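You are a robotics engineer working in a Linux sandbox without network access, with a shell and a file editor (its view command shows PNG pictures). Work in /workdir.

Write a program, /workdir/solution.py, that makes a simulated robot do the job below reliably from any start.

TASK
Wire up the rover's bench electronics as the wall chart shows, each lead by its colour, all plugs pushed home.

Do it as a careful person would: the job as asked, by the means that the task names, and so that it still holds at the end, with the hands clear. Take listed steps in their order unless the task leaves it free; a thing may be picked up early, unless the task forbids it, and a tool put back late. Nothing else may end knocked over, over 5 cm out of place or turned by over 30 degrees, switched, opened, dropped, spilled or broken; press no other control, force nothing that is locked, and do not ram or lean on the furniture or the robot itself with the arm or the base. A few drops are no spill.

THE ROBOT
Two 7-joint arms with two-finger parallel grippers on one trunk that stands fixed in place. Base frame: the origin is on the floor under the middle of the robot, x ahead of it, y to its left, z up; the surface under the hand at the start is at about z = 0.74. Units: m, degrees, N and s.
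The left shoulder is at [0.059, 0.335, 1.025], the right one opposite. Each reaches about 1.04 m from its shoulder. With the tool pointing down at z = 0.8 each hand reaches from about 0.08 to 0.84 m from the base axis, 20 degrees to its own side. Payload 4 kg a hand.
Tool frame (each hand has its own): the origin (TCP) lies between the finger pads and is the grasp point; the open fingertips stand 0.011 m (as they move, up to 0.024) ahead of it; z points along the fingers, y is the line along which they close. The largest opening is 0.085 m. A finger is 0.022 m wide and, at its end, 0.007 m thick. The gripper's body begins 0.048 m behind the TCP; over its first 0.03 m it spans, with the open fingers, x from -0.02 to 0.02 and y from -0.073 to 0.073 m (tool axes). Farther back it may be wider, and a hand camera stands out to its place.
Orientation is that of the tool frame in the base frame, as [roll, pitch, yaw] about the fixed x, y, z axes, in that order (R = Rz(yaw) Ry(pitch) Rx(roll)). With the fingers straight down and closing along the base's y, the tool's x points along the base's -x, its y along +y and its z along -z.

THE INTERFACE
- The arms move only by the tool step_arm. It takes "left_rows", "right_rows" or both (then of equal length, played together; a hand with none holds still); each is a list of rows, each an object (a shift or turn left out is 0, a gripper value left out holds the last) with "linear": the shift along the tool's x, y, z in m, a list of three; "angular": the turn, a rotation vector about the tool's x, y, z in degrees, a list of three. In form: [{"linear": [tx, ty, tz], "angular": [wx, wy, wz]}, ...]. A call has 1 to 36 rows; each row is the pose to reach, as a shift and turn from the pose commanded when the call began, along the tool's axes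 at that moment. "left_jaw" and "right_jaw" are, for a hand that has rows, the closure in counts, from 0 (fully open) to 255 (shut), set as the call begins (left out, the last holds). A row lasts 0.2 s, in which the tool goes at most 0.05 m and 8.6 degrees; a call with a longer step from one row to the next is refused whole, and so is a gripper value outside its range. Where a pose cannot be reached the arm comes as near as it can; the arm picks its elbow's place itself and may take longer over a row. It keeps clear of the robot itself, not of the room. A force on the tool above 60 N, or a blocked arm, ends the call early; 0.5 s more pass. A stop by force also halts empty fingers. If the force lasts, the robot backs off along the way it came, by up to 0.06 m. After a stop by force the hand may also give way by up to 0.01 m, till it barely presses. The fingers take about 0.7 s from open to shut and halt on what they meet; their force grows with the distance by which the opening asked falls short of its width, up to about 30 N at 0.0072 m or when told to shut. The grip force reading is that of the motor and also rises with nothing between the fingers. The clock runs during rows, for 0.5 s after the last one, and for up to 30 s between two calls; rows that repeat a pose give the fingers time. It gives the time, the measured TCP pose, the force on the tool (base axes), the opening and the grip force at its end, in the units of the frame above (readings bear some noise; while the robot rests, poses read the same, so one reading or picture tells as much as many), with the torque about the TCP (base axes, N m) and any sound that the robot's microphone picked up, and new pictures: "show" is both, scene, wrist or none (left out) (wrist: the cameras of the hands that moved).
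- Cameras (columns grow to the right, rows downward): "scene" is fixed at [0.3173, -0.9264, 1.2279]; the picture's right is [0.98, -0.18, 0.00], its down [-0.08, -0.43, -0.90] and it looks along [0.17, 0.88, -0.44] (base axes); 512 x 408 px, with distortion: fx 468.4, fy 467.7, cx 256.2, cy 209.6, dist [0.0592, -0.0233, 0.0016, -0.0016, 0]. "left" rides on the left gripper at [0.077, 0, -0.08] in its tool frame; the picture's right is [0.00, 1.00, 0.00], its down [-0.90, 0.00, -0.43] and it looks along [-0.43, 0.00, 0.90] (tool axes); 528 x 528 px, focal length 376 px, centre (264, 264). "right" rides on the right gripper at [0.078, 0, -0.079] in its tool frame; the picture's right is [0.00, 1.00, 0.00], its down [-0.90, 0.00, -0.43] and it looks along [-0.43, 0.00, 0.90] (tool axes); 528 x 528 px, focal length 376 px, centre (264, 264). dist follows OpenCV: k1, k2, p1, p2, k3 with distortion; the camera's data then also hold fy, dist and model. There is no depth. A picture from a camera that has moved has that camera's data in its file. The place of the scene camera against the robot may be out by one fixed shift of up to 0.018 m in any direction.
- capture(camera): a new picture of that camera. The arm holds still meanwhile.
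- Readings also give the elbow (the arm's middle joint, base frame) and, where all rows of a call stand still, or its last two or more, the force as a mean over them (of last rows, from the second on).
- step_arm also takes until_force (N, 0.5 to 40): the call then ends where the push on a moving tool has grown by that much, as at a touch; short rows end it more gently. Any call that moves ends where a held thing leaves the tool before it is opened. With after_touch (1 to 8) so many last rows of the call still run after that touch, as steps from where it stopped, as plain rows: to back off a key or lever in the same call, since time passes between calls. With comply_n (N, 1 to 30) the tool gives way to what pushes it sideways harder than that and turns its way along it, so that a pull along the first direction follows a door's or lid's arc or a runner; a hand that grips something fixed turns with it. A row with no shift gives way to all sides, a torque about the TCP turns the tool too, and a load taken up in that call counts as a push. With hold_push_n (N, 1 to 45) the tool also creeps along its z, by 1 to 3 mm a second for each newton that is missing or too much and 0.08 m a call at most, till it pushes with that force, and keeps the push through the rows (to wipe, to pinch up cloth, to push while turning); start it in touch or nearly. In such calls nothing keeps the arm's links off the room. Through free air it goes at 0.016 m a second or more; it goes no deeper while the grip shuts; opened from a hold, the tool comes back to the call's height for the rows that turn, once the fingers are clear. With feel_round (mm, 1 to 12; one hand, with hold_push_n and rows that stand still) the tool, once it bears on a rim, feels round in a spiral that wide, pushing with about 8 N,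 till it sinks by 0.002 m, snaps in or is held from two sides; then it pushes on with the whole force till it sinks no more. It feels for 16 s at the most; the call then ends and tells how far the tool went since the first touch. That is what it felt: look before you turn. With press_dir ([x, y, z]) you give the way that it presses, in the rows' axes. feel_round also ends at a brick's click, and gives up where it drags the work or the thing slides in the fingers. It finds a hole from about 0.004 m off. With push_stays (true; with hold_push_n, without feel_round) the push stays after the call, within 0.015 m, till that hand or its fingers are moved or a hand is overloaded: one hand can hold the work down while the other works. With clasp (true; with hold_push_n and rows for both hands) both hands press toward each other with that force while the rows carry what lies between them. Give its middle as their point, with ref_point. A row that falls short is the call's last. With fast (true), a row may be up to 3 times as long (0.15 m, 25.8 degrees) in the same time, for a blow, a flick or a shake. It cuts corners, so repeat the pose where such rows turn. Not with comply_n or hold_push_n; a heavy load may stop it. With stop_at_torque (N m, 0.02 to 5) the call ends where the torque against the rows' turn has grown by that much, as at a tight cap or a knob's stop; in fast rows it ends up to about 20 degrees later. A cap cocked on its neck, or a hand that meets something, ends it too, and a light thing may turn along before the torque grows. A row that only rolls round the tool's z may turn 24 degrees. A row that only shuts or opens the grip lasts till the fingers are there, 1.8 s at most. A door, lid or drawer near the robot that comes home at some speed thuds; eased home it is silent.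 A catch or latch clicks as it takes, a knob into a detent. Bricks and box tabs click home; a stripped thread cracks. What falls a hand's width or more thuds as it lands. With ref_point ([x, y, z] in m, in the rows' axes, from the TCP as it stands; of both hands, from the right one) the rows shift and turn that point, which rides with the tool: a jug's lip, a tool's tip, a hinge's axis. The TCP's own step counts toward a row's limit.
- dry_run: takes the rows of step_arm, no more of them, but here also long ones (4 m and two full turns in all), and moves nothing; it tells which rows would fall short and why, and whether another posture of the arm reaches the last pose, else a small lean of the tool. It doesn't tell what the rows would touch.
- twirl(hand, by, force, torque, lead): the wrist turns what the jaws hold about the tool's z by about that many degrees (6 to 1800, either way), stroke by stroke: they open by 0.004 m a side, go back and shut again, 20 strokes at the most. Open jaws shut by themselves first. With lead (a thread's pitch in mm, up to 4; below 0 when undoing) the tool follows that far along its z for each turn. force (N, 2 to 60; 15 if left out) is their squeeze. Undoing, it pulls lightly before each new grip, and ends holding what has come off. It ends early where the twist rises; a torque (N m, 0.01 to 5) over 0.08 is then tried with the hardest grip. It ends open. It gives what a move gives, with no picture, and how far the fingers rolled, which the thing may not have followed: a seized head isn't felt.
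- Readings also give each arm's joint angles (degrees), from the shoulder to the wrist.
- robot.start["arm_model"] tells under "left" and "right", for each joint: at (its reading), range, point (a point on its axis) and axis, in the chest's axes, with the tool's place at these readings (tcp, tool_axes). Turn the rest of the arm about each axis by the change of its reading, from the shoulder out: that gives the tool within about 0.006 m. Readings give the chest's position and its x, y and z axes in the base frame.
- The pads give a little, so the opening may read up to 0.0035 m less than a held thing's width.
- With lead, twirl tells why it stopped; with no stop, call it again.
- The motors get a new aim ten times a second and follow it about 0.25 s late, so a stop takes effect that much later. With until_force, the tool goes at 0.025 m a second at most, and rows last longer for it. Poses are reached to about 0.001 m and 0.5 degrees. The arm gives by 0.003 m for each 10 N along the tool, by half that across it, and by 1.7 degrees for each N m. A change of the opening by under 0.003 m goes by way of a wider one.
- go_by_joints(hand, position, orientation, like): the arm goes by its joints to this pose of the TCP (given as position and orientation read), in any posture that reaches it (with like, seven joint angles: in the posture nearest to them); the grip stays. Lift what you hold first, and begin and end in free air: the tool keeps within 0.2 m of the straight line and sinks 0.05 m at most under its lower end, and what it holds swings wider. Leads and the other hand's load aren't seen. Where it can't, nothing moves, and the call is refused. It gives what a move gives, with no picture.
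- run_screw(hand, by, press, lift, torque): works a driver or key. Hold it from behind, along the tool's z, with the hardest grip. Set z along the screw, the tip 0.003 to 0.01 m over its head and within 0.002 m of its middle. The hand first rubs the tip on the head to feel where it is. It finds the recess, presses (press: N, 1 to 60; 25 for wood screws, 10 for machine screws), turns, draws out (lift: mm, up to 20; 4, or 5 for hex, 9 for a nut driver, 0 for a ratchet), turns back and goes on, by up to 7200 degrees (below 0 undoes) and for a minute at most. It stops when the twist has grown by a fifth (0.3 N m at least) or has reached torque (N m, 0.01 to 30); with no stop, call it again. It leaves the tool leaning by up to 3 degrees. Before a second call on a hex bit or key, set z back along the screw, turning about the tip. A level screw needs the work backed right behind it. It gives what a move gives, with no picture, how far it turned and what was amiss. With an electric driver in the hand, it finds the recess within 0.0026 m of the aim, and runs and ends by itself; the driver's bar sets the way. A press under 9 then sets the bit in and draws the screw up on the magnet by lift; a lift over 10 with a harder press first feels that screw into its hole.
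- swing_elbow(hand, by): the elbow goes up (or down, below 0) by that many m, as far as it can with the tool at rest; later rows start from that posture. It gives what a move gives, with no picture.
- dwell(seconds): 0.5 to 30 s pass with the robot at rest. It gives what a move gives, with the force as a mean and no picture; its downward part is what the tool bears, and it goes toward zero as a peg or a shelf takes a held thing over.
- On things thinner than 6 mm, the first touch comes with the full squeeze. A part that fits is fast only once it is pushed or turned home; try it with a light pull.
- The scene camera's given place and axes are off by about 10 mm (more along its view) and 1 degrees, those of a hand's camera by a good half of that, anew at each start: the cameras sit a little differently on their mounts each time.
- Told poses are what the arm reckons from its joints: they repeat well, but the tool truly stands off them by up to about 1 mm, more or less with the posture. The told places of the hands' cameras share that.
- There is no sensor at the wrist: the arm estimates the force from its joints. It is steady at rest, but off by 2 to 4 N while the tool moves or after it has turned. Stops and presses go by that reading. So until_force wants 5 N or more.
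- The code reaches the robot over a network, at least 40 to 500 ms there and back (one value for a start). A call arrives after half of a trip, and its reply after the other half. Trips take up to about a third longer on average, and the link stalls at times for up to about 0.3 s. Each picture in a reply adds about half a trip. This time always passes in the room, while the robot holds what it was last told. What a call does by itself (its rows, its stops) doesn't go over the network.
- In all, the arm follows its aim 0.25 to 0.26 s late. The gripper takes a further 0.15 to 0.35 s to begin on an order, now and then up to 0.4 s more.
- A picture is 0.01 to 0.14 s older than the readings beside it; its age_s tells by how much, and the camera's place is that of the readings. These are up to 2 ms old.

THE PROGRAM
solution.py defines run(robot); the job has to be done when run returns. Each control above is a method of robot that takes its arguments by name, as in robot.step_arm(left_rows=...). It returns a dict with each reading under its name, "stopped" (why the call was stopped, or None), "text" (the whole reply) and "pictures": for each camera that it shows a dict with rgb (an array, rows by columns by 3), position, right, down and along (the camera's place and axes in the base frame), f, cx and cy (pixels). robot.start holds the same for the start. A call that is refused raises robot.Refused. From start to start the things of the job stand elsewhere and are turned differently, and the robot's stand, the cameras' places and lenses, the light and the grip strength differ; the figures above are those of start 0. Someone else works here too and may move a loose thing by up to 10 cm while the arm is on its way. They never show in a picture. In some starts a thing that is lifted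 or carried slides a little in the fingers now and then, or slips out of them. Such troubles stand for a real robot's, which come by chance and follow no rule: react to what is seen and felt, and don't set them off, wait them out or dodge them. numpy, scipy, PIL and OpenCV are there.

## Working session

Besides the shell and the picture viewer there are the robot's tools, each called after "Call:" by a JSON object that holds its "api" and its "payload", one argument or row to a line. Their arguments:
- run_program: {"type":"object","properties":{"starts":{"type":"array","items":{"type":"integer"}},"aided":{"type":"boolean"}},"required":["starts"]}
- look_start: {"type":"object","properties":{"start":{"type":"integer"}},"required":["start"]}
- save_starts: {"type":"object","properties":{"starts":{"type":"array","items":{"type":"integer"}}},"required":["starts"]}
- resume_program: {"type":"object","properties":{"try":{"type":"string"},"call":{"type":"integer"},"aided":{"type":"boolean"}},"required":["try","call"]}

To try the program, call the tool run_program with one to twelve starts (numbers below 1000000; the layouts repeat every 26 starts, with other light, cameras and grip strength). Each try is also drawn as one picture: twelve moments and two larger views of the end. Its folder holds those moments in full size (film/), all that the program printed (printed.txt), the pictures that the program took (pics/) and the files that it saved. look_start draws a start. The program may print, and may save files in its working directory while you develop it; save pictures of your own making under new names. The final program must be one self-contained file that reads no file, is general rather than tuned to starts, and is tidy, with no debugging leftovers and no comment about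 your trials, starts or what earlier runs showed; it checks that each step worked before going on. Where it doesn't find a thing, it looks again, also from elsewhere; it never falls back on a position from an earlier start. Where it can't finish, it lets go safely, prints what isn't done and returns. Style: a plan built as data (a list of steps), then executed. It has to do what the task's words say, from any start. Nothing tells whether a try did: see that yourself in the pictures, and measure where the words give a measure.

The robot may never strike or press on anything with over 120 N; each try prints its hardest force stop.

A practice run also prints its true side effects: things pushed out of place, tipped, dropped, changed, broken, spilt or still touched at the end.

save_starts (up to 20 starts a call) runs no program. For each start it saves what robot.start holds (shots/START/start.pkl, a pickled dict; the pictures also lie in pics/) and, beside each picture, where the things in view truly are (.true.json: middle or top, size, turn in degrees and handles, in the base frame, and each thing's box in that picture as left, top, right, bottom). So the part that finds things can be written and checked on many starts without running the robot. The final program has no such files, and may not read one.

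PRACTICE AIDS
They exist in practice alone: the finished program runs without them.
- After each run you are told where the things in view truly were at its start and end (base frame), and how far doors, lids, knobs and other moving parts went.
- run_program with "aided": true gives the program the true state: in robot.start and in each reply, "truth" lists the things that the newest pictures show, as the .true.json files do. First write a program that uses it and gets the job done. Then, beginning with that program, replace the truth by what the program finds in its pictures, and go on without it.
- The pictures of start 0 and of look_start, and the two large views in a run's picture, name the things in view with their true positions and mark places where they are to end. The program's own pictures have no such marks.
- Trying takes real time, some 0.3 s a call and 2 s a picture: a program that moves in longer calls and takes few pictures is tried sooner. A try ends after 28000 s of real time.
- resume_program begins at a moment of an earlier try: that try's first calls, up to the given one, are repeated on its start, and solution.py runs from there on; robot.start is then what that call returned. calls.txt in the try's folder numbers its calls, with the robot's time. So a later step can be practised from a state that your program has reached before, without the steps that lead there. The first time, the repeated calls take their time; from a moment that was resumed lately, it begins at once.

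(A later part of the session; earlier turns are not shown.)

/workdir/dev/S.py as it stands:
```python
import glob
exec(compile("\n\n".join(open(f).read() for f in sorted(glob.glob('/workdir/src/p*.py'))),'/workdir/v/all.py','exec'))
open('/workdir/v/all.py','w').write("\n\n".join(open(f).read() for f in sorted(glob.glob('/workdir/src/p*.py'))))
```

```bash
cd /workdir && cat src/p4_arm.py src/p5_move.py
```

```text
# ---------------------------------------------------------------- the arms

def hand_spheres(opening):
    """Rows of (x, y, z, radius) in the tool frame that cover the gripper and its camera."""
    half = opening / 2
    side = [(x, half + 0.0035, z, 0.0035) for x in (-0.0075, 0.0075) for z in (0.02, 0.009, -0.002)]
    side += [(0, half + 0.017, -0.026, 0.016), (0, 0.045, -0.068, 0.021), (0.055, 0.028, -0.165, 0.02)]
    middle = [(0, 0, -0.088, 0.04), (0, 0, -0.13, 0.046), (0, 0, -0.19, 0.046), (0, 0, -0.25, 0.05),
              (0.085, 0, -0.097, 0.024), (-0.045, 0, -0.11, 0.02)]
    return np.vstack([side, np.multiply(side, [1, -1, 1, 1]), middle])


def hand_clearance(poses, opening, boxes):
    """The least gap between the hand at these poses and the boxes."""
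    spheres = hand_spheres(opening)
    centres = np.array([position + spheres[:, :3] @ rotation.T for position, rotation in poses])
    return (box_distance(centres, boxes) - spheres[:, 3]).min()


class Chain:
    """Kinematics of one arm, for many postures at once (angles in radians)."""

    def __init__(self, start, hand):
        model = start["arm_model"][hand]
        chest, axes = np.array(start["chest position"]), np.array(start["chest axes"])
        self.zero = np.radians(model["at"])
        self.low, self.high = np.radians(model["range"]).T
        self.points = np.array(model["point"]) @ axes + chest
        self.axes = unit(np.array(model["axis"]) @ axes)
        self.tcp = np.array(model["tcp"]) @ axes + chest
        self.tool = turned(turn_of((np.array(model["tool_axes"]) @ axes).T))

    def forward(self, postures):
        """Tool positions, tool rotations, and the places and axes of the joints."""
        turn, shift = np.tile(np.eye(3), (len(postures), 1, 1)), 0
        points, axes = [], []
        for point, axis, angles in zip(self.points, self.axes, (postures - self.zero).T):
            points.append(turn @ point + shift)
            axes.append(turn @ axis)
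            turn = turn @ turned(np.outer(angles, axis))
            shift = points[-1] - turn @ point
        return turn @ self.tcp + shift, turn @ self.tool, np.stack(points, 1), np.stack(axes, 1)

    def solve(self, postures, pose, rounds):
        """Least joint motion toward the pose: the postures, their misses and their joints' places."""
        for remaining in range(rounds, -1, -1):
            tcp, tool, points, axes = self.forward(postures)
            error = np.hstack([pose[0] - tcp, 0.3 * turn_of(pose[1] @ tool.transpose(0, 2, 1))])
            if remaining:
                slopes = np.concatenate([np.cross(axes, tcp[:, None] - points), 0.3 * axes], 2)
                gram = slopes.transpose(0, 2, 1) @ slopes + 1e-4 * np.eye(6)
                move = (slopes @ np.linalg.solve(gram, error[..., None]))[..., 0]
                move /= np.maximum(1, 2 * abs(move).max(1, keepdims=True))
                postures = np.clip(postures + move, self.low, self.high)
        return postures, np.linalg.norm(error, axis=1), points

    def spans(self, poses):
        """Whether the wrist is neither too near the shoulder nor too far from it."""
        wrists = np.array([position - WRIST_BEHIND * rotation[:, 2] for position, rotation in poses])
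        reach = np.linalg.norm(wrists - self.points[1], axis=1)
        return WRIST_REACH[0] < reach.min() and reach.max() < WRIST_REACH[1]

    def margins(self, postures, poses, boxes):
        """Degrees to spare along the poses, for each first posture; gaps count 2 mm a degree."""
        spare = np.full(len(postures), 24.0)
        for pose in subdivided(poses[:1] + poses, 0.05, 15):
            postures, miss, points = self.solve(postures, pose, 2)
            room = np.degrees(np.minimum(postures - self.low, self.high - postures))
            spare = np.min([spare, (room * [1, 1, 1, 4, 1, 2, 1]).min(1), 30 - 1e4 * miss,
                            1.3 * np.degrees(abs(postures[:, 5])), 14 + 80 * (points[:, 3, 2] - 1),
                            500 * (box_distance(points[:, 3:6], boxes).min(1) - LINK_RADIUS)], 0)
        return spare


class Link:
    """The robot, with its latest readings and a count of the snaps that it has heard."""

    def __init__(self, robot):
        self.robot, self.readings = robot, robot.start
        self.snaps = 0

    def call(self, control, **arguments):
        try:
            reply = getattr(self.robot, control)(**arguments)
        except self.robot.Refused as refusal:
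            raise Refusal(f"{control} was refused: {refusal}") from refusal
        if "left_position" in reply:
            self.readings = reply
        self.snaps += "snap" in str(reply.get("heard"))
        return reply

    def move(self, paths, stride=0.045, **options):
        """Take each arm through its list of poses; gives the last reply."""
        steps = {arm: subdivided([arm.pose] + poses, stride, 7.6) for arm, poses in paths.items()}
        count = max(map(len, steps.values())) + ("show" in options)
        steps = {arm: poses + poses[-1:] * (count - len(poses)) for arm, poses in steps.items()}
        origins, show = {arm: arm.pose for arm in paths}, options.pop("show", "none")
        for first in range(0, count, 36):
            rows = {arm.hand + "_rows": as_rows(origins[arm], poses[first:first + 36])
                    for arm, poses in steps.items()}
            reply = self.call("step_arm", **rows, **options,
                              show=show if first + 36 >= count else "none")
            if reply["stopped"]:
                break
            origins = {arm: poses[first:first + 36][-1] for arm, poses in steps.items()}
        return reply


def as_rows(origin, poses):
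    """Rows for step_arm, with turns that run on smoothly past half a revolution."""
    rows, last = [], np.zeros(3)
    for position, rotation in poses:
        turn = np.degrees(turn_of(origin[1].T @ rotation))
        last = turn - 360 * unit(turn) if turn @ last < -90 ** 2 else turn
        rows.append({"linear": ((position - origin[0]) @ origin[1]).tolist(), "angular": last.tolist()})
    return rows


class Arm:
    def __init__(self, link, hand):
        self.link, self.hand = link, hand
        self.chain = Chain(link.robot.start, hand)
        self.mount, self.gains = np.zeros(6), np.ones(3)
        self.random = np.random.default_rng(0)

    def reading(self, name):
        return np.array(self.link.readings[f"{self.hand}_{name}"])

    @property
    def pose(self):
        angles = self.reading("orientation")
        return self.reading("position"), Rotation.from_euler("xyz", angles, degrees=True).as_matrix()

    @property
    def posture(self):
        return np.radians(self.reading("joint angles"))

    @property
    def opening(self):
        return float(self.reading("width"))

    def jaw(self, opening):
        """The argument of step_arm that asks for this opening."""
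        return {self.hand + "_jaw": int(np.clip(255 - 3000 * opening, 0, 255))}

    def feel(self, poses, **options):
        """Go through the poses as far as the hand gets."""
        return self.link.move({self: poses}, **options)

    def follow(self, poses, **options):
        """Go through the poses, and check that the hand got there."""
        for way in (poses, poses[-1:]):
            reply = self.feel(way, **options)
            (position, rotation), (goal, wanted) = self.pose, poses[-1]
            miss = np.linalg.norm(position - goal) + 0.15 * np.linalg.norm(turn_of(rotation.T @ wanted))
            if reply["stopped"] or miss > 0.06:
                break
            if miss < 0.008:
                return reply
        raise Setback(reply["stopped"] or f"the {self.hand} hand fell short")

    def set_opening(self, opening):
        self.feel([self.pose], **self.jaw(opening))

    def view_from(self, poses, **options):
        reply = self.follow(poses, show="wrist", **options)
        return View(reply["pictures"][self.hand], self.mount, self.gains)

    def view(self):
        reply = self.link.call("capture", camera=self.hand)
        return View(reply["pictures"][self.hand], self.mount, self.gains)

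    def can_follow(self, poses):
        reply = self.link.call("dry_run", **{self.hand + "_rows": as_rows(self.pose, poses[:36])})
        return "fall short" not in reply["text"]

    def approach(self, poses, bench):
        """How to get to the first pose, fit to follow the rest: (effort, function) or None."""
        boxes, cables = bench.obstacles(), bench.travel_obstacles()
        for spin in (1, -1):
            way = blend(self.pose, poses[0], spin)
            if (hand_clearance(way, MAX_OPENING, cables) > 0
                    and self.chain.margins(self.posture[None], [self.pose] + way + poses, boxes) > 14):
                return 0, partial(self.follow, way)
        seeds = self.random.uniform(self.chain.low, self.chain.high, (150, 7))
        seeds[:, 1] = abs(seeds[:, 1])
        seeds *= [0.45, 0.5, 0.55, 0.8, 0.8, 0.8, 0.8]
        seeds[:50, [0, 2]] += self.random.uniform(-1.2, 1.2, (50, 1))
        postures, miss, _ = self.chain.solve(seeds, poses[0], 20)
        postures = postures[miss < 0.001]
        if not len(postures):
            return None
        spare = self.chain.margins(postures, poses, boxes)
        flips = postures[:, 5] * self.posture[5] < 0
        effort = (0.1 * (20 - spare).clip(0) + FLIP_EFFORT * flips + 100 * (spare < 7)
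                  + 0.1 * abs(postures - self.posture).max(1) + 0.05 * abs(postures[:, [0, 2]]).sum(1))
        if spare.max() < 7:
            return None
        return effort.min(), partial(self.swing_to, postures[effort.argmin()], cables)

    def swing_to(self, goal, boxes):
        """Go by the joints to about this posture, drawing the arm in if it needs the room."""
        def gap(route):
            sweep = np.vstack([np.linspace(*leg, 20)[1:] for leg in zip([self.posture] + route, route)])
            positions, rotations, points, _ = self.chain.forward(sweep)
            return min(hand_clearance(zip(positions, rotations), MAX_OPENING, boxes), 0.03,
                       box_distance(points[:, 3:6], boxes).min() - LINK_RADIUS)

        for spread in np.radians(np.linspace(0, 12, 10)):
            end = goal + spread * self.random.uniform([-1, -0.5, -1, 0, -1, 0, -1], [1, 0, 1, 0, 1, 0, 1]) / 2
            routes = [[end]]
            for drawn_in in np.radians(DRAWN_IN) + spread * self.random.normal(size=(2, 4)) * [2, 0.5, 2, 0.5]:
                first, last = np.r_[drawn_in, self.posture[4:]], np.r_[drawn_in, end[4:]]
                routes += [[first, end], [last, end], [(first + last) / 2, end], [first, last, end]]
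            route = max(routes, key=lambda route: gap(route) - 0.003 * len(route))
            if spread and gap(route) < 0:
                continue
            with suppress(Refusal):
                for posture in route:
                    self.turn_joints(posture)
                return
        raise Setback(f"the {self.hand} arm finds no way")

    def turn_joints(self, goal):
        """One straight move of the joints, in as many calls as keep the tool near a line."""
        sweep = np.linspace(self.posture, goal, 13)
        if abs(sweep[0] - goal).max() < 0.01:
            return
        positions, rotations, _, _ = self.chain.forward(sweep)
        stray = np.linalg.norm(positions - np.linspace(positions[0], positions[-1], 13), axis=1)
        if stray.max() > 0.16 or positions[:, 2].min() < positions[[0, -1], 2].min() - 0.035:
            self.turn_joints(sweep[6])
            self.turn_joints(goal)
            return
        angles = Rotation.from_matrix(rotations[-1]).as_euler("xyz", degrees=True)
        reply = self.link.call("go_by_joints", hand=self.hand, position=positions[-1].tolist(),
                               orientation=angles.tolist(), like=np.degrees(goal).tolist())
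        if reply["stopped"]:
            raise Setback(reply["stopped"])

    def park(self, bench):
        goal = np.r_[np.radians(DRAWN_IN[0]), self.posture[4:]]
        goal[0] = np.radians(25) * SIDE[self.hand] * self.chain.axes[0, 2]
        if abs(goal - self.posture).max() > 0.2:
            self.swing_to(goal, bench.travel_obstacles())
# ---------------------------------------------------------------- planning one plug's move

def seat_pose(plug, grip, socket, yaw, row_yaw):
    """Where the tool stands, heading about for yaw, when the plug that it grips is home."""
    held = grip[1].T @ plug.rotation
    rotation = tool_rotation(yaw, 70, 180)
    rotation = turned(swing(rotation @ held[:, 2], -Z)) @ rotation
    if plug.shape is USB:
        rotation = about(Z, 90 - (heading(rotation @ held[:, 1]) - row_yaw) % 180) @ rotation
    return socket.position - rotation @ grip[1].T @ (plug.position - grip[0]), rotation


def drawn_back(seat, back, up, droop):
    """A pose short of the seat and above it, with the fingers drooping by some degrees."""
    ahead = unit(seat[1][:, 2] * [1, 1, 0])
    return seat[0] - back * ahead + up * Z, about(np.cross(Z, ahead), droop) @ seat[1]


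def overhead(pose):
    """At the height for travel, with the fingers up to 20 degrees nearer to upright."""
    over = swing(pose[1][:, 2], -Z)
    return (np.r_[pose[0][:2], max(TRAVEL_Z, pose[0][2])],
            turned(over / max(1, np.linalg.norm(over) / np.radians(20))) @ pose[1])


def way_in(seat):
    return [drawn_back(seat, 0.06, 0.06, 30), drawn_back(seat, 0.015, 0.035, 5)]


def way_out(seat):
    return [drawn_back(seat, 0.028, 0.012, 3), drawn_back(seat, 0.06, 0.05, 30),
            overhead(drawn_back(seat, 0.09, 0, 25))]


@dataclass(frozen=True, eq=False)
class Move:
    """One way to take a plug into a socket or, failing that, to a better place on the mat."""
    arm: Arm
    plug: Plug
    goal: Socket | Plug
    slant: float  # of the fingers toward the plug's tip
    yaw: float = 0  # of the tool at the socket
    spin: int = 0
    flip: float = 0  # 180 puts the camera over the plug's tip instead of over its cable
    back: float = 0.005  # from the plug's front face to the fingers
    gap: float = 0.0015  # from the mat to the fingers
    opening: float = 0.032

    @cached_property
    def squared(self):
        """The plug once the pads have rolled it square; they meet a tipped USB plug half way."""
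        plug = self.plug
        tilt = plug.roll / 2 if plug.shape is USB and abs(plug.roll) > 15 and not plug.on_edge else 0
        return replace(plug, rotation=lying(plug.yaw, plug.dip, tilt))

    @cached_property
    def grip(self):
        sine, cosine = np.sin(np.radians(self.slant)), np.cos(np.radians(self.slant))
        position = self.squared.place(-np.array([FINGER_TIP * cosine - 0.007, 0,
                                                 FINGER_TIP * sine + FINGER_HALF * cosine + self.back]))
        rotation = self.squared.rotation @ about(Y, 90 - self.slant) @ about(Z, self.flip)
        tips = position + CUBE * [FINGER_HALF, self.opening / 2 + 0.007, FINGER_TIP] @ rotation.T
        return position + Z * max(0, TABLE_Z + self.gap - tips[:, 2].min()), rotation

    @property
    def hover(self):
        return shifted(self.grip, 0.045 * Z)

    def release(self, bench):
        if isinstance(self.goal, Socket):
            return seat_pose(self.squared, self.grip, self.goal, self.yaw, bench.yaw)
        turn = self.goal.rotation @ self.squared.rotation.T
        pose = self.goal.position + turn @ (self.grip[0] - self.plug.position), turn @ self.grip[1]
        return shifted(pose, Z * max(0, 0.002 - hand_clearance([pose], 0.028, bench.obstacles())))

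    def carry(self, bench):
        """From the grip to the pose at which the plug is looked at, or let down."""
        lifted, release = shifted(self.grip, 0.07 * Z), self.release(bench)
        near = way_in(release)[0] if isinstance(self.goal, Socket) else shifted(release, 0.05 * Z)
        return [lifted] + blend(lifted, near, self.spin)

    def poses(self, bench):
        release = self.release(bench)
        if isinstance(self.goal, Socket):
            finish = way_in(release)[1:] + [release] + way_out(release)
        else:
            finish = [release, overhead(release)]
        return [overhead(self.grip), shifted(self.grip, 0.11 * Z), self.grip] + self.carry(bench) + finish


def insertions(arms, plugs, bench):
    """The ways to get one of a lead's loose plugs into a socket, with their costs.

    The first plug turns toward the second and goes to the socket on that side. The second
    then stays on the open mat, and the lead ends up without a curl.
    """
    sockets = bench.of(plugs[0].colour, False)
    middle = np.mean([plug.middle for plug in plugs], 0)
    yaws = (0,) if plugs[0].shape is USB else (0, -20, 20, -40, 40)
    for arm, plug, socket, slant, yaw, spin in product(arms, plugs, sockets, (20, 12, 30, 6), yaws, (1, -1)):
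        if plug.on_edge:
            continue
        move = Move(arm, plug, socket, slant, yaw, spin)
        cost = (abs(slant - 20) / 25 + abs(yaw) / 80 - SIDE[arm.hand] * socket.position[1]
                + abs(twist(move.grip[1], move.release(bench)[1], spin)) / np.pi)
        if len(plugs) == 2:
            on_left = np.cross(plug.rotation[:, 2], plug.middle - middle)[2] > 0
            cost += 4 * (on_left != (spin > 0)) + 2 * (on_left == (socket is sockets[0]))
            cost += 5 * (middle[0] - plug.middle[0])
        yield cost, move


def clearings(plug, others, bench, attempt):
    """Poses on the open mat in which to lay a plug down afresh, with their costs.

    An arching cable rolls a USB plug onto its edge; drawn out straight, it lets it lie flat.
    """
    socket = (bench.of(plug.colour, True) or bench.of(plug.colour, False))[0]
    reach = STRAIGHT_REACH if plug.on_edge and socket.filled else SLACK_REACH
    roll = 55 * plug.on_edge * socket.spin * (1 if attempt % 4 == 3 else -1)
    for aside in (25, 45, 5, -15, -35):
        bearing = 180 + aside * socket.spin
        spot = np.r_[(socket.position + reach * about(Z, bearing) @ X)[:2], TABLE_Z + 0.013]
        crowding = sum(max(0, 0.08 - np.linalg.norm(spot - other.middle)) for other in others)
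        for yaw in (bearing + 15 * socket.spin if socket.filled else plug.yaw / 2, plug.yaw):
            cost = abs(aside - 25) / 100 + 30 * crowding + (yaw == plug.yaw)
            yield cost, replace(plug, position=spot, rotation=lying(yaw, 0, roll))


def relayings(arms, plugs, others, bench, attempt):
    """The ways to take one of a lead's loose plugs to a better place, with their costs."""
    for arm, plug in product(arms, plugs):
        for (cost, goal), slant, flip, back in product(
                clearings(plug, others, bench, attempt), (0, -20, 20, -40), (0, 180), (0.005, 0.018, 0.032)):
            cost += abs(slant) / 40 + flip / 300 + 60 * back - SIDE[arm.hand] * goal.position[1]
            yield cost + 0.2 * attempt * arm.random.random(), Move(arm, plug, goal, slant, flip=flip, back=back)


def easiest(options, bench):
    """Of (cost, arm, poses, what for), cheapest first: the best with the arm's effort counted.

    Gives what it is for, and the function that readies the arm; or None.
    """
    least, best = np.inf, None
    for cost, arm, poses, purpose in islice(options, 16):
        if cost > least - 0.3:
            break
        effort, approach = arm.approach(poses, bench) or (np.inf, None)
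        if cost + effort < least:
            least, best = cost + effort, (purpose, approach)
    return best


def choose_move(arms, plugs, others, bench, attempt):
    """The cheapest move that is clear and in reach, and the function that readies its arm.

    If there is none, the hand may brush the arching cables and, at last, come very near things.
    """
    @cache
    def neighbours(plug):
        return bench.obstacles([point - 0.008, point + 0.008] for other in others + plugs
                               if not other.is_at(plug) for point in other.along([-0.007, -0.022]))

    def clear(move, boxes, gap):
        if hand_clearance([move.grip, move.hover], move.opening, neighbours(move.plug)) < gap:
            return False
        poses = move.poses(bench)
        return move.arm.chain.spans(poses) and hand_clearance(poses, 0.024, boxes) > gap

    kinds = [sorted(insertions(arms, plugs, bench), key=itemgetter(0)),
             sorted(relayings(arms, plugs, others, bench, attempt), key=itemgetter(0))]
    demands = [(bench.obstacles(bench.arches()), 0.001), (bench.obstacles(), 0.001),
               (bench.obstacles(), -0.004)]
    for demand, ranked, opening in product(demands, kinds, (0.032, 0.024)):
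        moves = ((cost, replace(move, opening=opening)) for cost, move in ranked)
        best = easiest(((cost, move.arm, move.poses(bench), move)
                        for cost, move in moves if clear(move, *demand)), bench)
        if best:
            return best
    raise Setback(f"no {plugs[0].colour} plug can be gripped where it lies")
```

```bash
cd /workdir && cat src/p6_job.py
```

```text
# ---------------------------------------------------------------- the job

class Job:
    def __init__(self, robot):
        self.link = Link(robot)
        self.left, self.right = self.arms = [Arm(self.link, hand) for hand in SIDE]
        self.working = None  # the arm that is out over the bench
        self.bench = None
        self.shots = []
        self.order = []  # of the leads, by colour
        self.carrying = None  # the move whose plug is between the fingers
        self.last_seen = {}  # for each colour, where its loose plugs were last seen
        self.keep_shots(robot.start)

    # Finding out what is where.

    def keep_shots(self, reply):
        self.shots += [(arm.hand, reply["pictures"][arm.hand], arm.pose) for arm in self.arms]

    def views(self, shots):
        arms = {arm.hand: arm for arm in self.arms}
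        return [View(picture, arms[hand].mount, arms[hand].gains) for hand, picture, _ in shots]

    def look_with_both(self, x, y, z, apart, lean=0):
        paths = {arm: [(np.array([x, y + SIDE[arm.hand] * apart / 2, z]), tool_rotation(0, lean))]
                 for arm in self.arms}
        self.keep_shots(self.link.move(paths, show="wrist"))

    def survey(self, attempt):
        """Find the sockets, and calibrate the cameras on them."""
        for y in (-0.15, 0.1):
            self.look_with_both(0.44 + 0.02 * attempt, y, 1.06, 0.48)
        places = np.array([socket.position for socket in calibrate(self.shots)[1]])
        if not len(places):
            raise Setback("no sockets in sight")
        x, y = np.median(places[:, 0]), (places[0, 1] + places[-1, 1]) / 2
        for offset in np.linspace(0.23, -0.23, 5 + attempt):
            self.look_with_both(x - 0.06, y + offset, 0.9, 0.38, 15)
        mounts, sockets = calibrate(self.shots)
        for arm in self.arms:
            arm.mount = mounts[arm.hand]
            arm.gains = white_balance(self.views(s for s in self.shots if s[0] == arm.hand), sockets)
        self.bench = Bench(sockets)
        if len(sockets) != 2 * len(COLOURS):
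            raise Setback(f"{len(sockets)} sockets found")

    def scan_mat(self, attempt):
        for offset in (-0.18, -0.06, 0.06, 0.18):
            self.look_with_both(self.bench.x - 0.24 + 0.02 * attempt, self.bench.y + offset, 1.05, 0.46)

    def read_chart(self, attempt):
        bench = self.bench
        arm = self.take_out(self.left if bench.y > 0 else self.right)
        pose = np.array([bench.x - 0.22 - 0.02 * attempt, bench.y, 1.15]), tool_rotation(0, 45)
        wiring = sight_wiring(arm.view_from([pose]))
        if len(wiring) != len(bench.sockets):
            raise Setback("the chart can't be read")
        for socket, colour in zip(bench.sockets, wiring):
            socket.colour = colour
        if any(len({socket.shape for socket in bench.of(colour, False)}) > 1 for colour in wiring):
            raise Setback("the chart joins sockets of different kinds")

    def order_leads(self, attempt):
        """Note where the leads lie, and order them so that none is pulled from under another."""
        bench, views = self.bench, self.views(self.shots[-8:])
        covers, spans = Counter(), {}
        for view in views:
            masks = {colour: view.mask(colour) & ~bench.lookalikes(colour, view) for colour in COLOURS}
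            for upper, lower in permutations(COLOURS, 2):
                covers[upper, lower] += lies_over(masks[upper], masks[lower])
        for colour in COLOURS:
            first, second = bench.of(colour, False)
            spans[colour] = np.linalg.norm(first.position - second.position) + (first.shape is USB)
            self.last_seen[colour] = [plug.middle for plug in bench.loose_plugs(colour, views)]
        while spans:
            self.order.append(min(spans, key=lambda lower: spans[lower] + sum(
                max(0, covers[upper, lower] - covers[lower, upper]) for upper in spans)))
            del spans[self.order[-1]]

    def take_out(self, arm):
        """Make this the working arm; the other one gets out of its way."""
        for other in self.arms:
            if other is not arm:
                other.park(self.bench)
        self.working = arm
        return arm

    def look_at(self, spot, lean=0):
        """Two views from above, side by side."""
        arm = self.working
        if SIDE[arm.hand] * spot[1] < -0.04:
            arm = self.take_out(self.left if spot[1] > 0 else self.right)
        target = np.array([min(spot[0], self.bench.x - 0.06), spot[1], TABLE_Z])
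        sides = (-0.06, 0.06) if arm.pose[0][1] < spot[1] else (0.06, -0.06)
        options = []
        for more, roll in product((0, 18), range(0, 360, 60)):
            rotation = tool_rotation(0, lean + more, roll)
            poses = [(target - 0.27 * rotation[:, 2] + side * Y, rotation) for side in sides]
            if arm.chain.spans(poses) and hand_clearance(poses, MAX_OPENING, self.bench.obstacles()) > 0.015:
                options.append((np.linalg.norm(turn_of(rotation.T @ arm.pose[1])) / 4, arm, poses, poses))
        poses, approach = easiest(sorted(options, key=itemgetter(0)), self.bench) or ([], None)
        if approach:
            approach()
        return [arm.view_from([pose], **arm.jaw(MAX_OPENING)) for pose in poses]

    def find_plugs(self, colour, attempt):
        """The lead's loose plugs and the views that show them; looks elsewhere if need be."""
        spots = self.last_seen[colour]
        if len(spots) == 2 and np.linalg.norm(spots[0] - spots[1]) < 0.15:
            spots = [np.mean(spots, 0)]
        sockets = np.mean([s.position for s in self.bench.sockets if s.colour == colour], 0)
        spots = spots + [sockets + [x, y, 0] for x, y in
                         ((-0.08, 0), (-0.25, 0), (-0.12, 0.25), (-0.12, -0.25), (-0.26, 0.3), (-0.26, -0.3))]
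        aside = min(attempt, 1) * 0.04 * about(Z, 130 * attempt) @ X
        views = []
        for tried, spot in enumerate(spots):
            views += self.look_at(spot + aside)
            plugs = self.bench.loose_plugs(colour, views)
            if len(plugs) == len(self.bench.of(colour, False)) or plugs and tried >= 2:
                self.last_seen[colour] = [plug.middle for plug in plugs]
                return plugs, views
        raise Setback(f"no loose {colour} plug in sight")

    # Handling a plug.

    def plug_in(self, colour, count, attempt):
        """See to it that count plugs of the lead are home."""
        bench, relaid = self.bench, 0
        while len(bench.of(colour, True)) < count:
            plugs, views = self.find_plugs(colour, attempt)
            if relaid > 2:
                raise Setback(f"the {colour} plug keeps lying awkwardly")
            move = self.reach_for(plugs, views, attempt + relaid)
            held = self.pick_up(move)
            trailing = [plug.middle - move.goal.position for plug in plugs if not plug.is_at(move.plug)]
            self.last_seen[colour] = [move.goal.position + way * min(1, 0.25 / np.linalg.norm(way))
                                      for way in trailing]
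            if isinstance(move.goal, Socket):
                self.insert(move, held)
            else:
                self.lay_down(move)
                relaid += 1

    def reach_for(self, plugs, views, attempt):
        """Choose a move and take the fingers over its plug; choose anew if that lies otherwise."""
        bench, colour = self.bench, plugs[0].colour
        others = [plug for other in self.order if other != colour and bench.of(other, False)
                  for plug in bench.loose_plugs(other, views)]
        for _ in range(3):
            move, approach = choose_move(self.arms, plugs, others, bench, attempt)
            arm = self.take_out(move.arm)
            approach()
            views = views + [arm.view_from([shifted(move.grip, 0.11 * Z)], **arm.jaw(move.opening))]
            plug = self.look_closer(move.plug, views)
            if plug.on_edge == move.plug.on_edge:
                return self.aim(replace(move, plug=plug), views)
            plugs = [plug if other is move.plug else other for other in plugs]
            arm.follow([overhead(arm.pose)])
        raise Setback(f"it is unclear how the {colour} plug lies")

    @staticmethod
    def look_closer(plug, views):
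        plug = fit_loose(plug, views)
        if fit_plug(plug, views[-1:], PINNED).match < 0.3:
            raise Setback(f"the {plug.colour} plug is not where it was")
        return plug

    def aim(self, move, views):
        """Correct the move till the fingers hover right over the plug."""
        arm = move.arm
        for _ in range(3):
            views = views + [arm.view_from([move.hover])]
            plug = self.look_closer(move.plug, views)
            move = replace(move, plug=plug, gap=0.005 if cable_beside(plug, views[-1]) else 0.0015)
            if np.linalg.norm(arm.pose[0] - move.hover[0]) < 0.005:
                break
        if not arm.can_follow(move.poses(self.bench)[2:-1]):
            raise Setback(f"the {arm.hand} arm would fall short")
        return move

    def pick_up(self, move):
        """Grip the plug and carry it; gives the plug as it should be held then."""
        arm, plug = move.arm, move.squared
        arm.follow([shifted(move.grip, 0.02 * Z)], stride=0.015)
        arm.feel([move.grip], until_force=8)
        if np.linalg.norm(arm.pose[0] - move.grip[0]) > 0.004:
            raise Setback(f"something is in the way beside the {plug.colour} plug")
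        arm.set_opening(0)
        if isinstance(move.goal, Socket):
            self.check_grip(arm, plug)
        elif arm.opening < 0.002:
            raise Setback(f"the fingers missed the {plug.colour} plug")
        self.carrying, gripped = move, arm.pose
        by_edges = arm.opening > plug.shape.width + 0.002
        centring = (gripped[0] - plug.middle) @ plug.rotation[:, 1]
        arm.follow(move.carry(self.bench), stride=0.025)
        return plug.nudged(np.r_[0, centring, 0, 0, 0, by_edges * np.pi / 4]).carried(gripped, arm.pose)

    @staticmethod
    def check_grip(arm, plug):
        widest = plug.shape.width + (0.001 if plug.shape is USB else 0.008)
        if not plug.shape.width - 0.002 < arm.opening < widest:
            raise Setback(f"the {plug.colour} plug is not properly between the fingers")

    def insert(self, move, held):
        """Line the plug up over its socket, press it in and let go."""
        arm, socket, bench = move.arm, move.goal, self.bench
        above = Z * (held.shape.tip + 0.004)
        self.check_grip(arm, held)
        held, seen_at = fit_held(replace(held, match=0), arm.view()), arm.pose
        seat = seat_pose(held, seen_at, socket, move.yaw, bench.yaw)
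        view = arm.view_from(way_in(seat)[1:] + [shifted(seat, above)], stride=0.015)
        held = fit_held(held.carried(seen_at, arm.pose), view)
        seat = seat_pose(held, arm.pose, socket, move.yaw, bench.yaw)
        arm.follow([shifted(seat, above)])
        self.check_grip(arm, held)
        if not self.press_home(arm, seat, socket):
            arm.follow([shifted(arm.pose, above)] + way_in(seat)[::-1], stride=0.012)
            raise Setback(f"the {held.colour} plug did not go home")
        socket.filled, socket.spin, self.carrying = True, move.spin, None
        arm.set_opening(0.03)
        arm.follow(way_out(arm.pose), stride=0.03)

    def press_home(self, arm, seat, socket):
        """Press down, feeling for the hole, and rock a plug that sticks; whether it snapped in."""
        snaps = self.link.snaps
        for rock in (0, 4, -8):
            if rock:
                turn = about(arm.pose[1][:, 1], rock)
                arm.feel([(socket.position + turn @ (arm.pose[0] - socket.position), turn @ arm.pose[1])])
            arm.feel([arm.pose] * 10, hold_push_n=24 if rock else 20, feel_round=5,
                     press_dir=(-Z @ arm.pose[1]).tolist())
            if self.link.snaps > snaps or arm.pose[0][2] > seat[0][2] + socket.shape.tip - 0.002:
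                break
        return self.link.snaps > snaps

    def lay_down(self, move):
        """From above its goal, set the plug down and rise clear of it."""
        arm, release = move.arm, move.release(self.bench)
        arm.feel([shifted(release, 0.02 * Z)], stride=0.02)
        arm.feel([release], until_force=6)
        self.carrying = None
        self.last_seen[move.plug.colour].append(move.goal.middle)
        self.let_go(arm)

    @staticmethod
    def let_go(arm):
        arm.set_opening(max(arm.opening, 0.027))
        back = shifted(arm.pose, -0.025 * arm.pose[1][:, 2])
        arm.feel([back, overhead(overhead(back))], stride=0.03)

    def recover(self):
        """Put a plug that is still held back where it lay, and rise clear of the bench."""
        move, self.carrying = self.carrying, None
        if move and move.arm.opening > 0.002:
            way, (position, rotation) = move.carry(self.bench), move.arm.pose
            nearest = np.argmin([np.linalg.norm(p - position) + 0.1 * np.linalg.norm(r - rotation)
                                 for p, r in way])
            move.arm.feel([shifted(move.arm.pose, 0.02 * Z)] + way[nearest::-1], stride=0.02)
            self.lay_down(replace(move, goal=move.squared))
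        for arm in self.arms:
            if arm.pose[0][2] < TRAVEL_Z - 0.03:
                self.let_go(arm)

    def inspect(self, attempt):
        """Look along the row: a socket whose hole shows has no plug in it."""
        bench = self.bench
        for offset in np.array([0.27, 0, -0.27]) * SIDE[self.working.hand]:
            for view in self.look_at([bench.x, bench.y + offset], 10):
                for pixel, _ in sight_sockets(view):
                    for socket in bench.sockets:
                        if np.linalg.norm(view.project(socket.position) - pixel) < 5:
                            socket.filled = False

    def withdraw(self, attempt):
        for arm in self.arms:
            arm.park(self.bench)


@dataclass(frozen=True)
class Step:
    name: str
    action: Callable  # takes the number of the attempt, and raises Setback if it did not work
    tries: int = 3


def execute(plan, job):
    """Carry out the steps; whether all of them worked."""
    failed = False
    for step in plan:
        for attempt in range(step.tries):
            try:
                if attempt or failed:
                    job.recover()
                step.action(attempt)
                break
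            except Setback as setback:
                print(f"{step.name}: {setback}")
        else:
            failed = True
    return not failed


def run(robot):
    job = Job(robot)
    preparation = [Step("find the sockets", job.survey), Step("look over the mat", job.scan_mat),
                   Step("read the chart", job.read_chart), Step("find the leads", job.order_leads)]
    if not all(execute([step], job) for step in preparation):
        print("Not done: no lead is plugged in.")
        return
    wiring = [Step(f"plug in end {end} of the {colour} lead", partial(job.plug_in, colour, end), 5)
              for colour in job.order for end in (1, 2)]
    check = [Step("check the sockets", job.inspect)]
    execute(wiring + check + wiring + [Step("take the hands away", job.withdraw)], job)
    missing = [socket.colour for socket in job.bench.sockets if not socket.filled]
    print(f"Not done: plugs not home: {', '.join(missing)}." if missing else "All plugs are home.")
```

```bash
cd /workdir && cat dev/t26.py dev/t27.py dev/tail.py dev/drop.py dev/sub.py; ls runs 2>/dev/null | tail -5; ls
```

```text
from lay import *
for a in sys.argv[1:]:
    n,st=map(int,a.split(':'));r=Run(n,st);xs,o,_=LAY[st%26]
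    for i in [i for i,p in enumerate(r.pics) if p['camera']!='scene'][:16]:
        v=r.view(i);F=[v.on_level(uv,SOCKET_Z) for uv,_ in sight_sockets(v)]
        vis=[v.shows(v.project(np.array([xs,y+o,.78])),20) for y in YS]
        got=[any(abs(f[1]-y-o)<.015 and abs(f[0]-xs)<.02 for f in F) for y in YS]
        print('%2d'%i,r.pics[i]['camera'][0],''.join('#' if g else '-' if s else ' ' for g,s in zip(got,vis)),len(F)-sum(got),(v.origin-[xs,o,0]).round(2))
from lay import *
import time
for n in map(int,sys.argv[1:]):
  for r in runs(n):
    xs,o,_=LAY[r.st%26];shots=[]
    for e in r.log:
        if e['kind']=='call':
            I=[i for i,p in enumerate(r.pics) if p['call']==e['n'] and p['camera']!='scene']
            if len(I)!=2 or len(shots)>6 and e['reply']['left_position'][2]>1:break
            shots+=[(r.pics[i]['camera'],r.pic(i),pose(e['reply'],r.pics[i]['camera'])) for i in I]
    t=time.time();n0=len(calibrate(shots[:6])[1]);M,S=calibrate(shots);Pp=np.array([s.position for s in S])
    print(n,r.st,len(shots),n0,len(S),'%.1fs'%(time.time()-t),len(S)==12 and (abs(Pp-np.c_[[xs]*12,YS+o,ZS]).max(0)*1e3).round(1),(np.r_[M['left'][:3],M['right'][:3]]*1e3).round(0),''.join('U' if s.shape is USB else 'b' for s in S))


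# ---- development logging
import pickle, traceback, time
np.set_printoptions(precision=3, suppress=True, linewidth=200)
LOG, PICS, STATE = [], [], {}
def note(kind, text='', **data):
    job = STATE.get('job')
    clock = job.link.readings['clock'] if job else 0
    LOG.append(dict(kind=kind, text=text, clock=clock, pic=len(PICS), cpu=time.process_time(), wall=time.time(), **data))
def pdict(p): return dict(colour=p.colour, usb=p.shape is USB, position=p.position, rotation=p.rotation, match=p.match)
def ptext(p): return '%s %s yaw %.0f dip %.0f roll %.0f m %.2f' % (p.colour, p.middle, p.yaw, p.dip, p.roll, p.match)
def vid(v): return next(i for i, p in enumerate(PICS) if p['key'] == hash(v.rgb[::9, ::9].tobytes()))
class Spy:
    def __init__(s, robot):
        s.robot, s.start, s.Refused, s.n = robot, robot.start, robot.Refused, 0
        s.keep('start', {}, robot.start)
    def keep(s, name, args, reply):
        for cam, p in (reply.get('pictures') or {}).items(): PICS.append(dict(p, camera=cam, call=s.n, key=hash(p['rgb'][::9, ::9].tobytes()), rgb=cv2.imencode('.png', p['rgb'])[1].tobytes()))
        note('call', name, n=s.n, args={k: (len(v) if k.endswith('rows') else v) for k, v in args.items()}, reply={k: v for k, v in reply.items() if k != 'pictures'})
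    def __getattr__(s, name):
        def call(**args):
            try: reply = getattr(s.robot, name)(**args); s.n += 1
            except s.Refused as e: note('refused', '%s %s %s' % (name, e, np.round(args.get('like', 0)))); raise
            s.keep(name, args, reply); return reply
        return call
def wrap(owner, name, after):
    old = owner[name] if isinstance(owner, dict) else getattr(owner, name)
    def new(*a, **k):
        r = old(*a, **k); after(r, *a, **k); return r
    if isinstance(owner, dict): owner[name] = new
    else: setattr(owner, name, new)
G = globals()
wrap(Job, '__init__', lambda r, job, *a: STATE.update(job=job))
wrap(Job, 'find_plugs', lambda r, *a, **k: note('found', '; '.join(map(ptext, r[0])), plugs=[pdict(p) for p in r[0]], views=[vid(v) for v in r[1]]))
wrap(G, 'choose_move', lambda r, *a, **k: note('move', '%s %s -> %s %s slant %d yaw %d spin %d open %.3f flip %d back %.3f by %s' % (r[0].arm.hand, ptext(r[0].plug), type(r[0].goal).__name__, r[0].goal.position, r[0].slant, r[0].yaw, r[0].spin, r[0].opening, r[0].flip, r[0].back, r[1].func.__name__)))
wrap(G, 'cable_beside', lambda r, p, v: note('hover', ptext(p) + ' cable %s' % r, plugs=[pdict(p)], views=[vid(v)]))
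wrap(Job, 'lay_down', lambda r, j, m: note('laid', ptext(m.goal)))
wrap(G, 'fit_held', lambda r, e, v, *a: note('held', 'shift %s turn %s m %.2f' % (((r.middle - e.middle) @ e.rotation * 1e3).round(1), np.degrees(turn_of(e.rotation.T @ r.rotation)).round(1), r.match if r is not e else -1), plugs=[pdict(r)], expected=pdict(e), views=[vid(v)]))
_print, _run = print, run
def print(*a): note('print', ' '.join(map(str, a)))
def run(robot):
    try: _run(Spy(robot))
    except BaseException: note('print', traceback.format_exc())
    job = STATE['job']
    pickle.dump(dict(log=LOG, pics=PICS, cal={a.hand: (a.mount, a.gains) for a in job.arms}, order=job.order,
        sockets=[(s.position, s.shape is USB, s.colour, s.filled) for s in job.bench.sockets] if job.bench else []), open('log.pkl', 'wb'))
    _print([e['text'] for e in LOG if e['kind'] == 'print'][-1][-400:])
# practice of recovery: the fingers open somewhere along a carry
_follow, DROPS = Arm.follow, Counter()
def _dropping(arm, poses, **options):
    job = STATE['job']; m = job.carrying
    rng = STATE.setdefault('rng', np.random.default_rng(int(job.link.robot.start['pictures']['scene']['f'] * 10)))
    if m and options.get('stride') == 0.025:
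        key = m.plug.colour, len(job.bench.of(m.plug.colour, True))
        if DROPS[key] < 1 and isinstance(m.goal, Socket):
            DROPS[key] += 1
            way = subdivided([arm.pose] + poses, 0.025, 7.6); n = len(way)
            seat = m.release(job.bench); way += subdivided([way[-1], way_in(seat)[1], shifted(seat, 0.016 * Z)], 0.015, 7.6)
            k = int(rng.integers(n // 2, len(way) + 1))
            _follow(arm, way[:k], stride=0.04); arm.set_opening(0.021)
            if rng.random() < 2: arm.feel([shifted(arm.pose, -0.02 * arm.pose[1][:, 2])]); arm.set_opening(0)
            raise Setback('DROPPED at %d of %d+%d' % (k, n, len(way) - n))
    return _follow(arm, poses, **options)
Arm.follow = _dropping
_Step = Step
def Step(n, a, t=3): return _Step(n, a, min(t, 3))
_execute = execute
def execute(plan, job): return _execute(plan[:12], job)
def sub(f,a,b,end=None):
    import glob
    f=glob.glob('/workdir/src/p%d*.py'%f)[0] if isinstance(f,int) else f
    s=open(f).read()
    assert s.count(a)==1,(f,a,s.count(a))
    if end is None: s=s.replace(a,b)
    else:
        i=s.index(a);j=s.index(end,i) if end else len(s);s=s[:i]+b+s[j:]
    open(f,'w').write(s)
017_start40
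017_start41
017_start42
017_start45
017_start46
build.sh
dev
pics
py
runs
shots
solution.py
src
start0
v
```

```bash
cd /workdir && cat dev/d.py dev/t33.py dev/mock.py; df -h /workdir | tail -1
```

```text
from u import *
from S import *
def draw(view,plugs,size=260,r=0.035,txt=''):
    c=view.project(plugs[0].middle);R=r*view.scale(plugs[0].middle);im=crop((view.rgb*view.gains).clip(0,255).astype(np.uint8)[:,:,::-1],*c,R,size);s=size/2/R
    for pl in plugs:
        P,D,N=outline(pl,view);px=view.project(pl.place(P))+N*D[:,None]*view.scale(pl.place(P))[:,None]
        for q in np.vstack([px,view.project(pl.along([pl.shape.tip]))]):cv2.circle(im,tuple((((q-c)*s+size/2)*16).astype(int)),20,(255,255,255),-1,cv2.LINE_AA,4)
    cv2.putText(im,txt+' %.2f'%plugs[0].match,(3,14),0,.5,(0,255,255),1);return im
def pose(r,h): return np.array(r[h+'_position']),Ro.from_euler('xyz',r[h+'_orientation'],degrees=True).as_matrix()
class Run:
    def __init__(s,n,st):
        s.dir='/workdir/runs/%03d_start%d'%(int(n),int(st));s.__dict__.update(pickle.load(open(s.dir+'/log.pkl','rb')));s.st=int(st)
    def pic(s,i):
        p=dict(s.pics[i]);p['rgb']=cv2.imdecode(np.frombuffer(p['rgb'],np.uint8),1);return p
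    def view(s,i):
        p=s.pic(i);return View(p,*s.cal[p['camera']])
    def bench(s): return Bench([Socket(p,USB if u else BARREL,c) for p,u,c,f in s.sockets])
    def ev(s,k): return [e for e in s.log if e['kind']==k]
def runs(n): return [Run(n,st) for st in sorted(int(d.split('start')[1].split('/')[0]) for d in glob.glob('/workdir/runs/%03d_*/log.pkl'%int(n)))]
def P(d): return Plug(d['colour'],USB if d['usb'] else BARREL,d['position'],d['rotation'],d['match'])
from d import *
import time
ims=[]
for a in sys.argv[2:]:
    st,ts=a.split(':');r=Run(sys.argv[1],st);B=r.bench()
    for t in map(float,ts.split(',')):
        e=[e for e in r.ev('found') if e['clock']<=t+.6][-1];pl=P(e['plugs'][0]);V=[r.view(i) for i in e['views']]
        t0=time.time();C=trace_cable(pl,V,partial(B.lookalikes,pl.colour));print(st,t,len(V),len(C),'%.1fs'%(time.time()-t0),((C[::3,2]-.74)*1e3).round().astype(int))
        for v in V[-2:]:
            im=v.rgb[:,:,::-1].copy()
            for q in v.project(C):cv2.circle(im,tuple((q*16).astype(int)),24,(255,255,255),-1,cv2.LINE_AA,4)
            c=v.project(C).mean(0);ims.append(crop(im,*c,170,240))
mont(ims,6)
# smoke test: kinematic robot, pictures borrowed from a logged run.  mock.py RUN START [max calls]
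from d import *
import copy,traceback,time
r=Run(*sys.argv[1:3]);LIM=int(sys.argv[3]) if len(sys.argv)>3 else 120
class Stop(BaseException):pass
class Mock:
    class Refused(Exception):pass
    def __init__(s):
        s.start=dict(r.log[0]['reply'],pictures={r.pics[i]['camera']:r.pic(i) for i in range(3)});s.q=dict(s.start);s.ch={h:Chain(s.start,h) for h in SIDE};s.n=0;s.last=0
    def pic(s,h):
        p,R=pose(s.q,h);c=p+R@[.077,0,-.08];a=R@[-.43,0,.9]
        i=min((i for i,x in enumerate(r.pics) if x['camera']==h),key=lambda i:np.linalg.norm(r.pics[i]['position']-c)+.2*np.linalg.norm(r.pics[i]['along']-a)+.0005*abs(i-s.last));s.last=i;return r.pic(i)
    def put(s,h,P,q=None):
        q=s.ch[h].solve(np.radians(s.q[h+'_joint angles'] if q is None else q)[None],P,4)[0][0]
        s.q.update({h+'_position':P[0],h+'_orientation':Ro.from_matrix(P[1]).as_euler('xyz',degrees=True),h+'_joint angles':np.degrees(q)})
    def reply(s,**k):
        s.n+=1
        if s.n>LIM:raise Stop
        s.q=dict(s.q,stopped=None,heard=None,text='',pictures={});s.q.update(k);return dict(s.q)
    def step_arm(s,**a):
        hs=[h for h in SIDE if h+'_rows' in a]
        for h in hs:
            p,R=pose(s.q,h);assert 1<=len(a[h+'_rows'])<=36
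            for w in a[h+'_rows']:s.put(h,(p+R@w['linear'],R@turned(np.radians(w['angular']))))
            if h+'_jaw' in a:s.q[h+'_width']=max(.0165,(255-a[h+'_jaw'])/3000)
        return s.reply(pictures={h:s.pic(h) for h in hs} if a.get('show')=='wrist' else {},heard='snap' if 'feel_round' in a else None)
    def go_by_joints(s,hand,position,orientation,like):
        s.put(hand,(np.array(position),Ro.from_euler('xyz',orientation,degrees=True).as_matrix()),like);return s.reply()
    def dry_run(s,**a):return dict(text='ok')
    def capture(s,camera):return s.reply(pictures={camera:s.pic(camera)})
m=Mock();t=time.time()
try:run(m)
except Stop:print('ran %d calls ok'%LIM)
print('%.0f s'%(time.time()-t),m.n)
/dev/vda        252G  5.2G   77G   7% /
```

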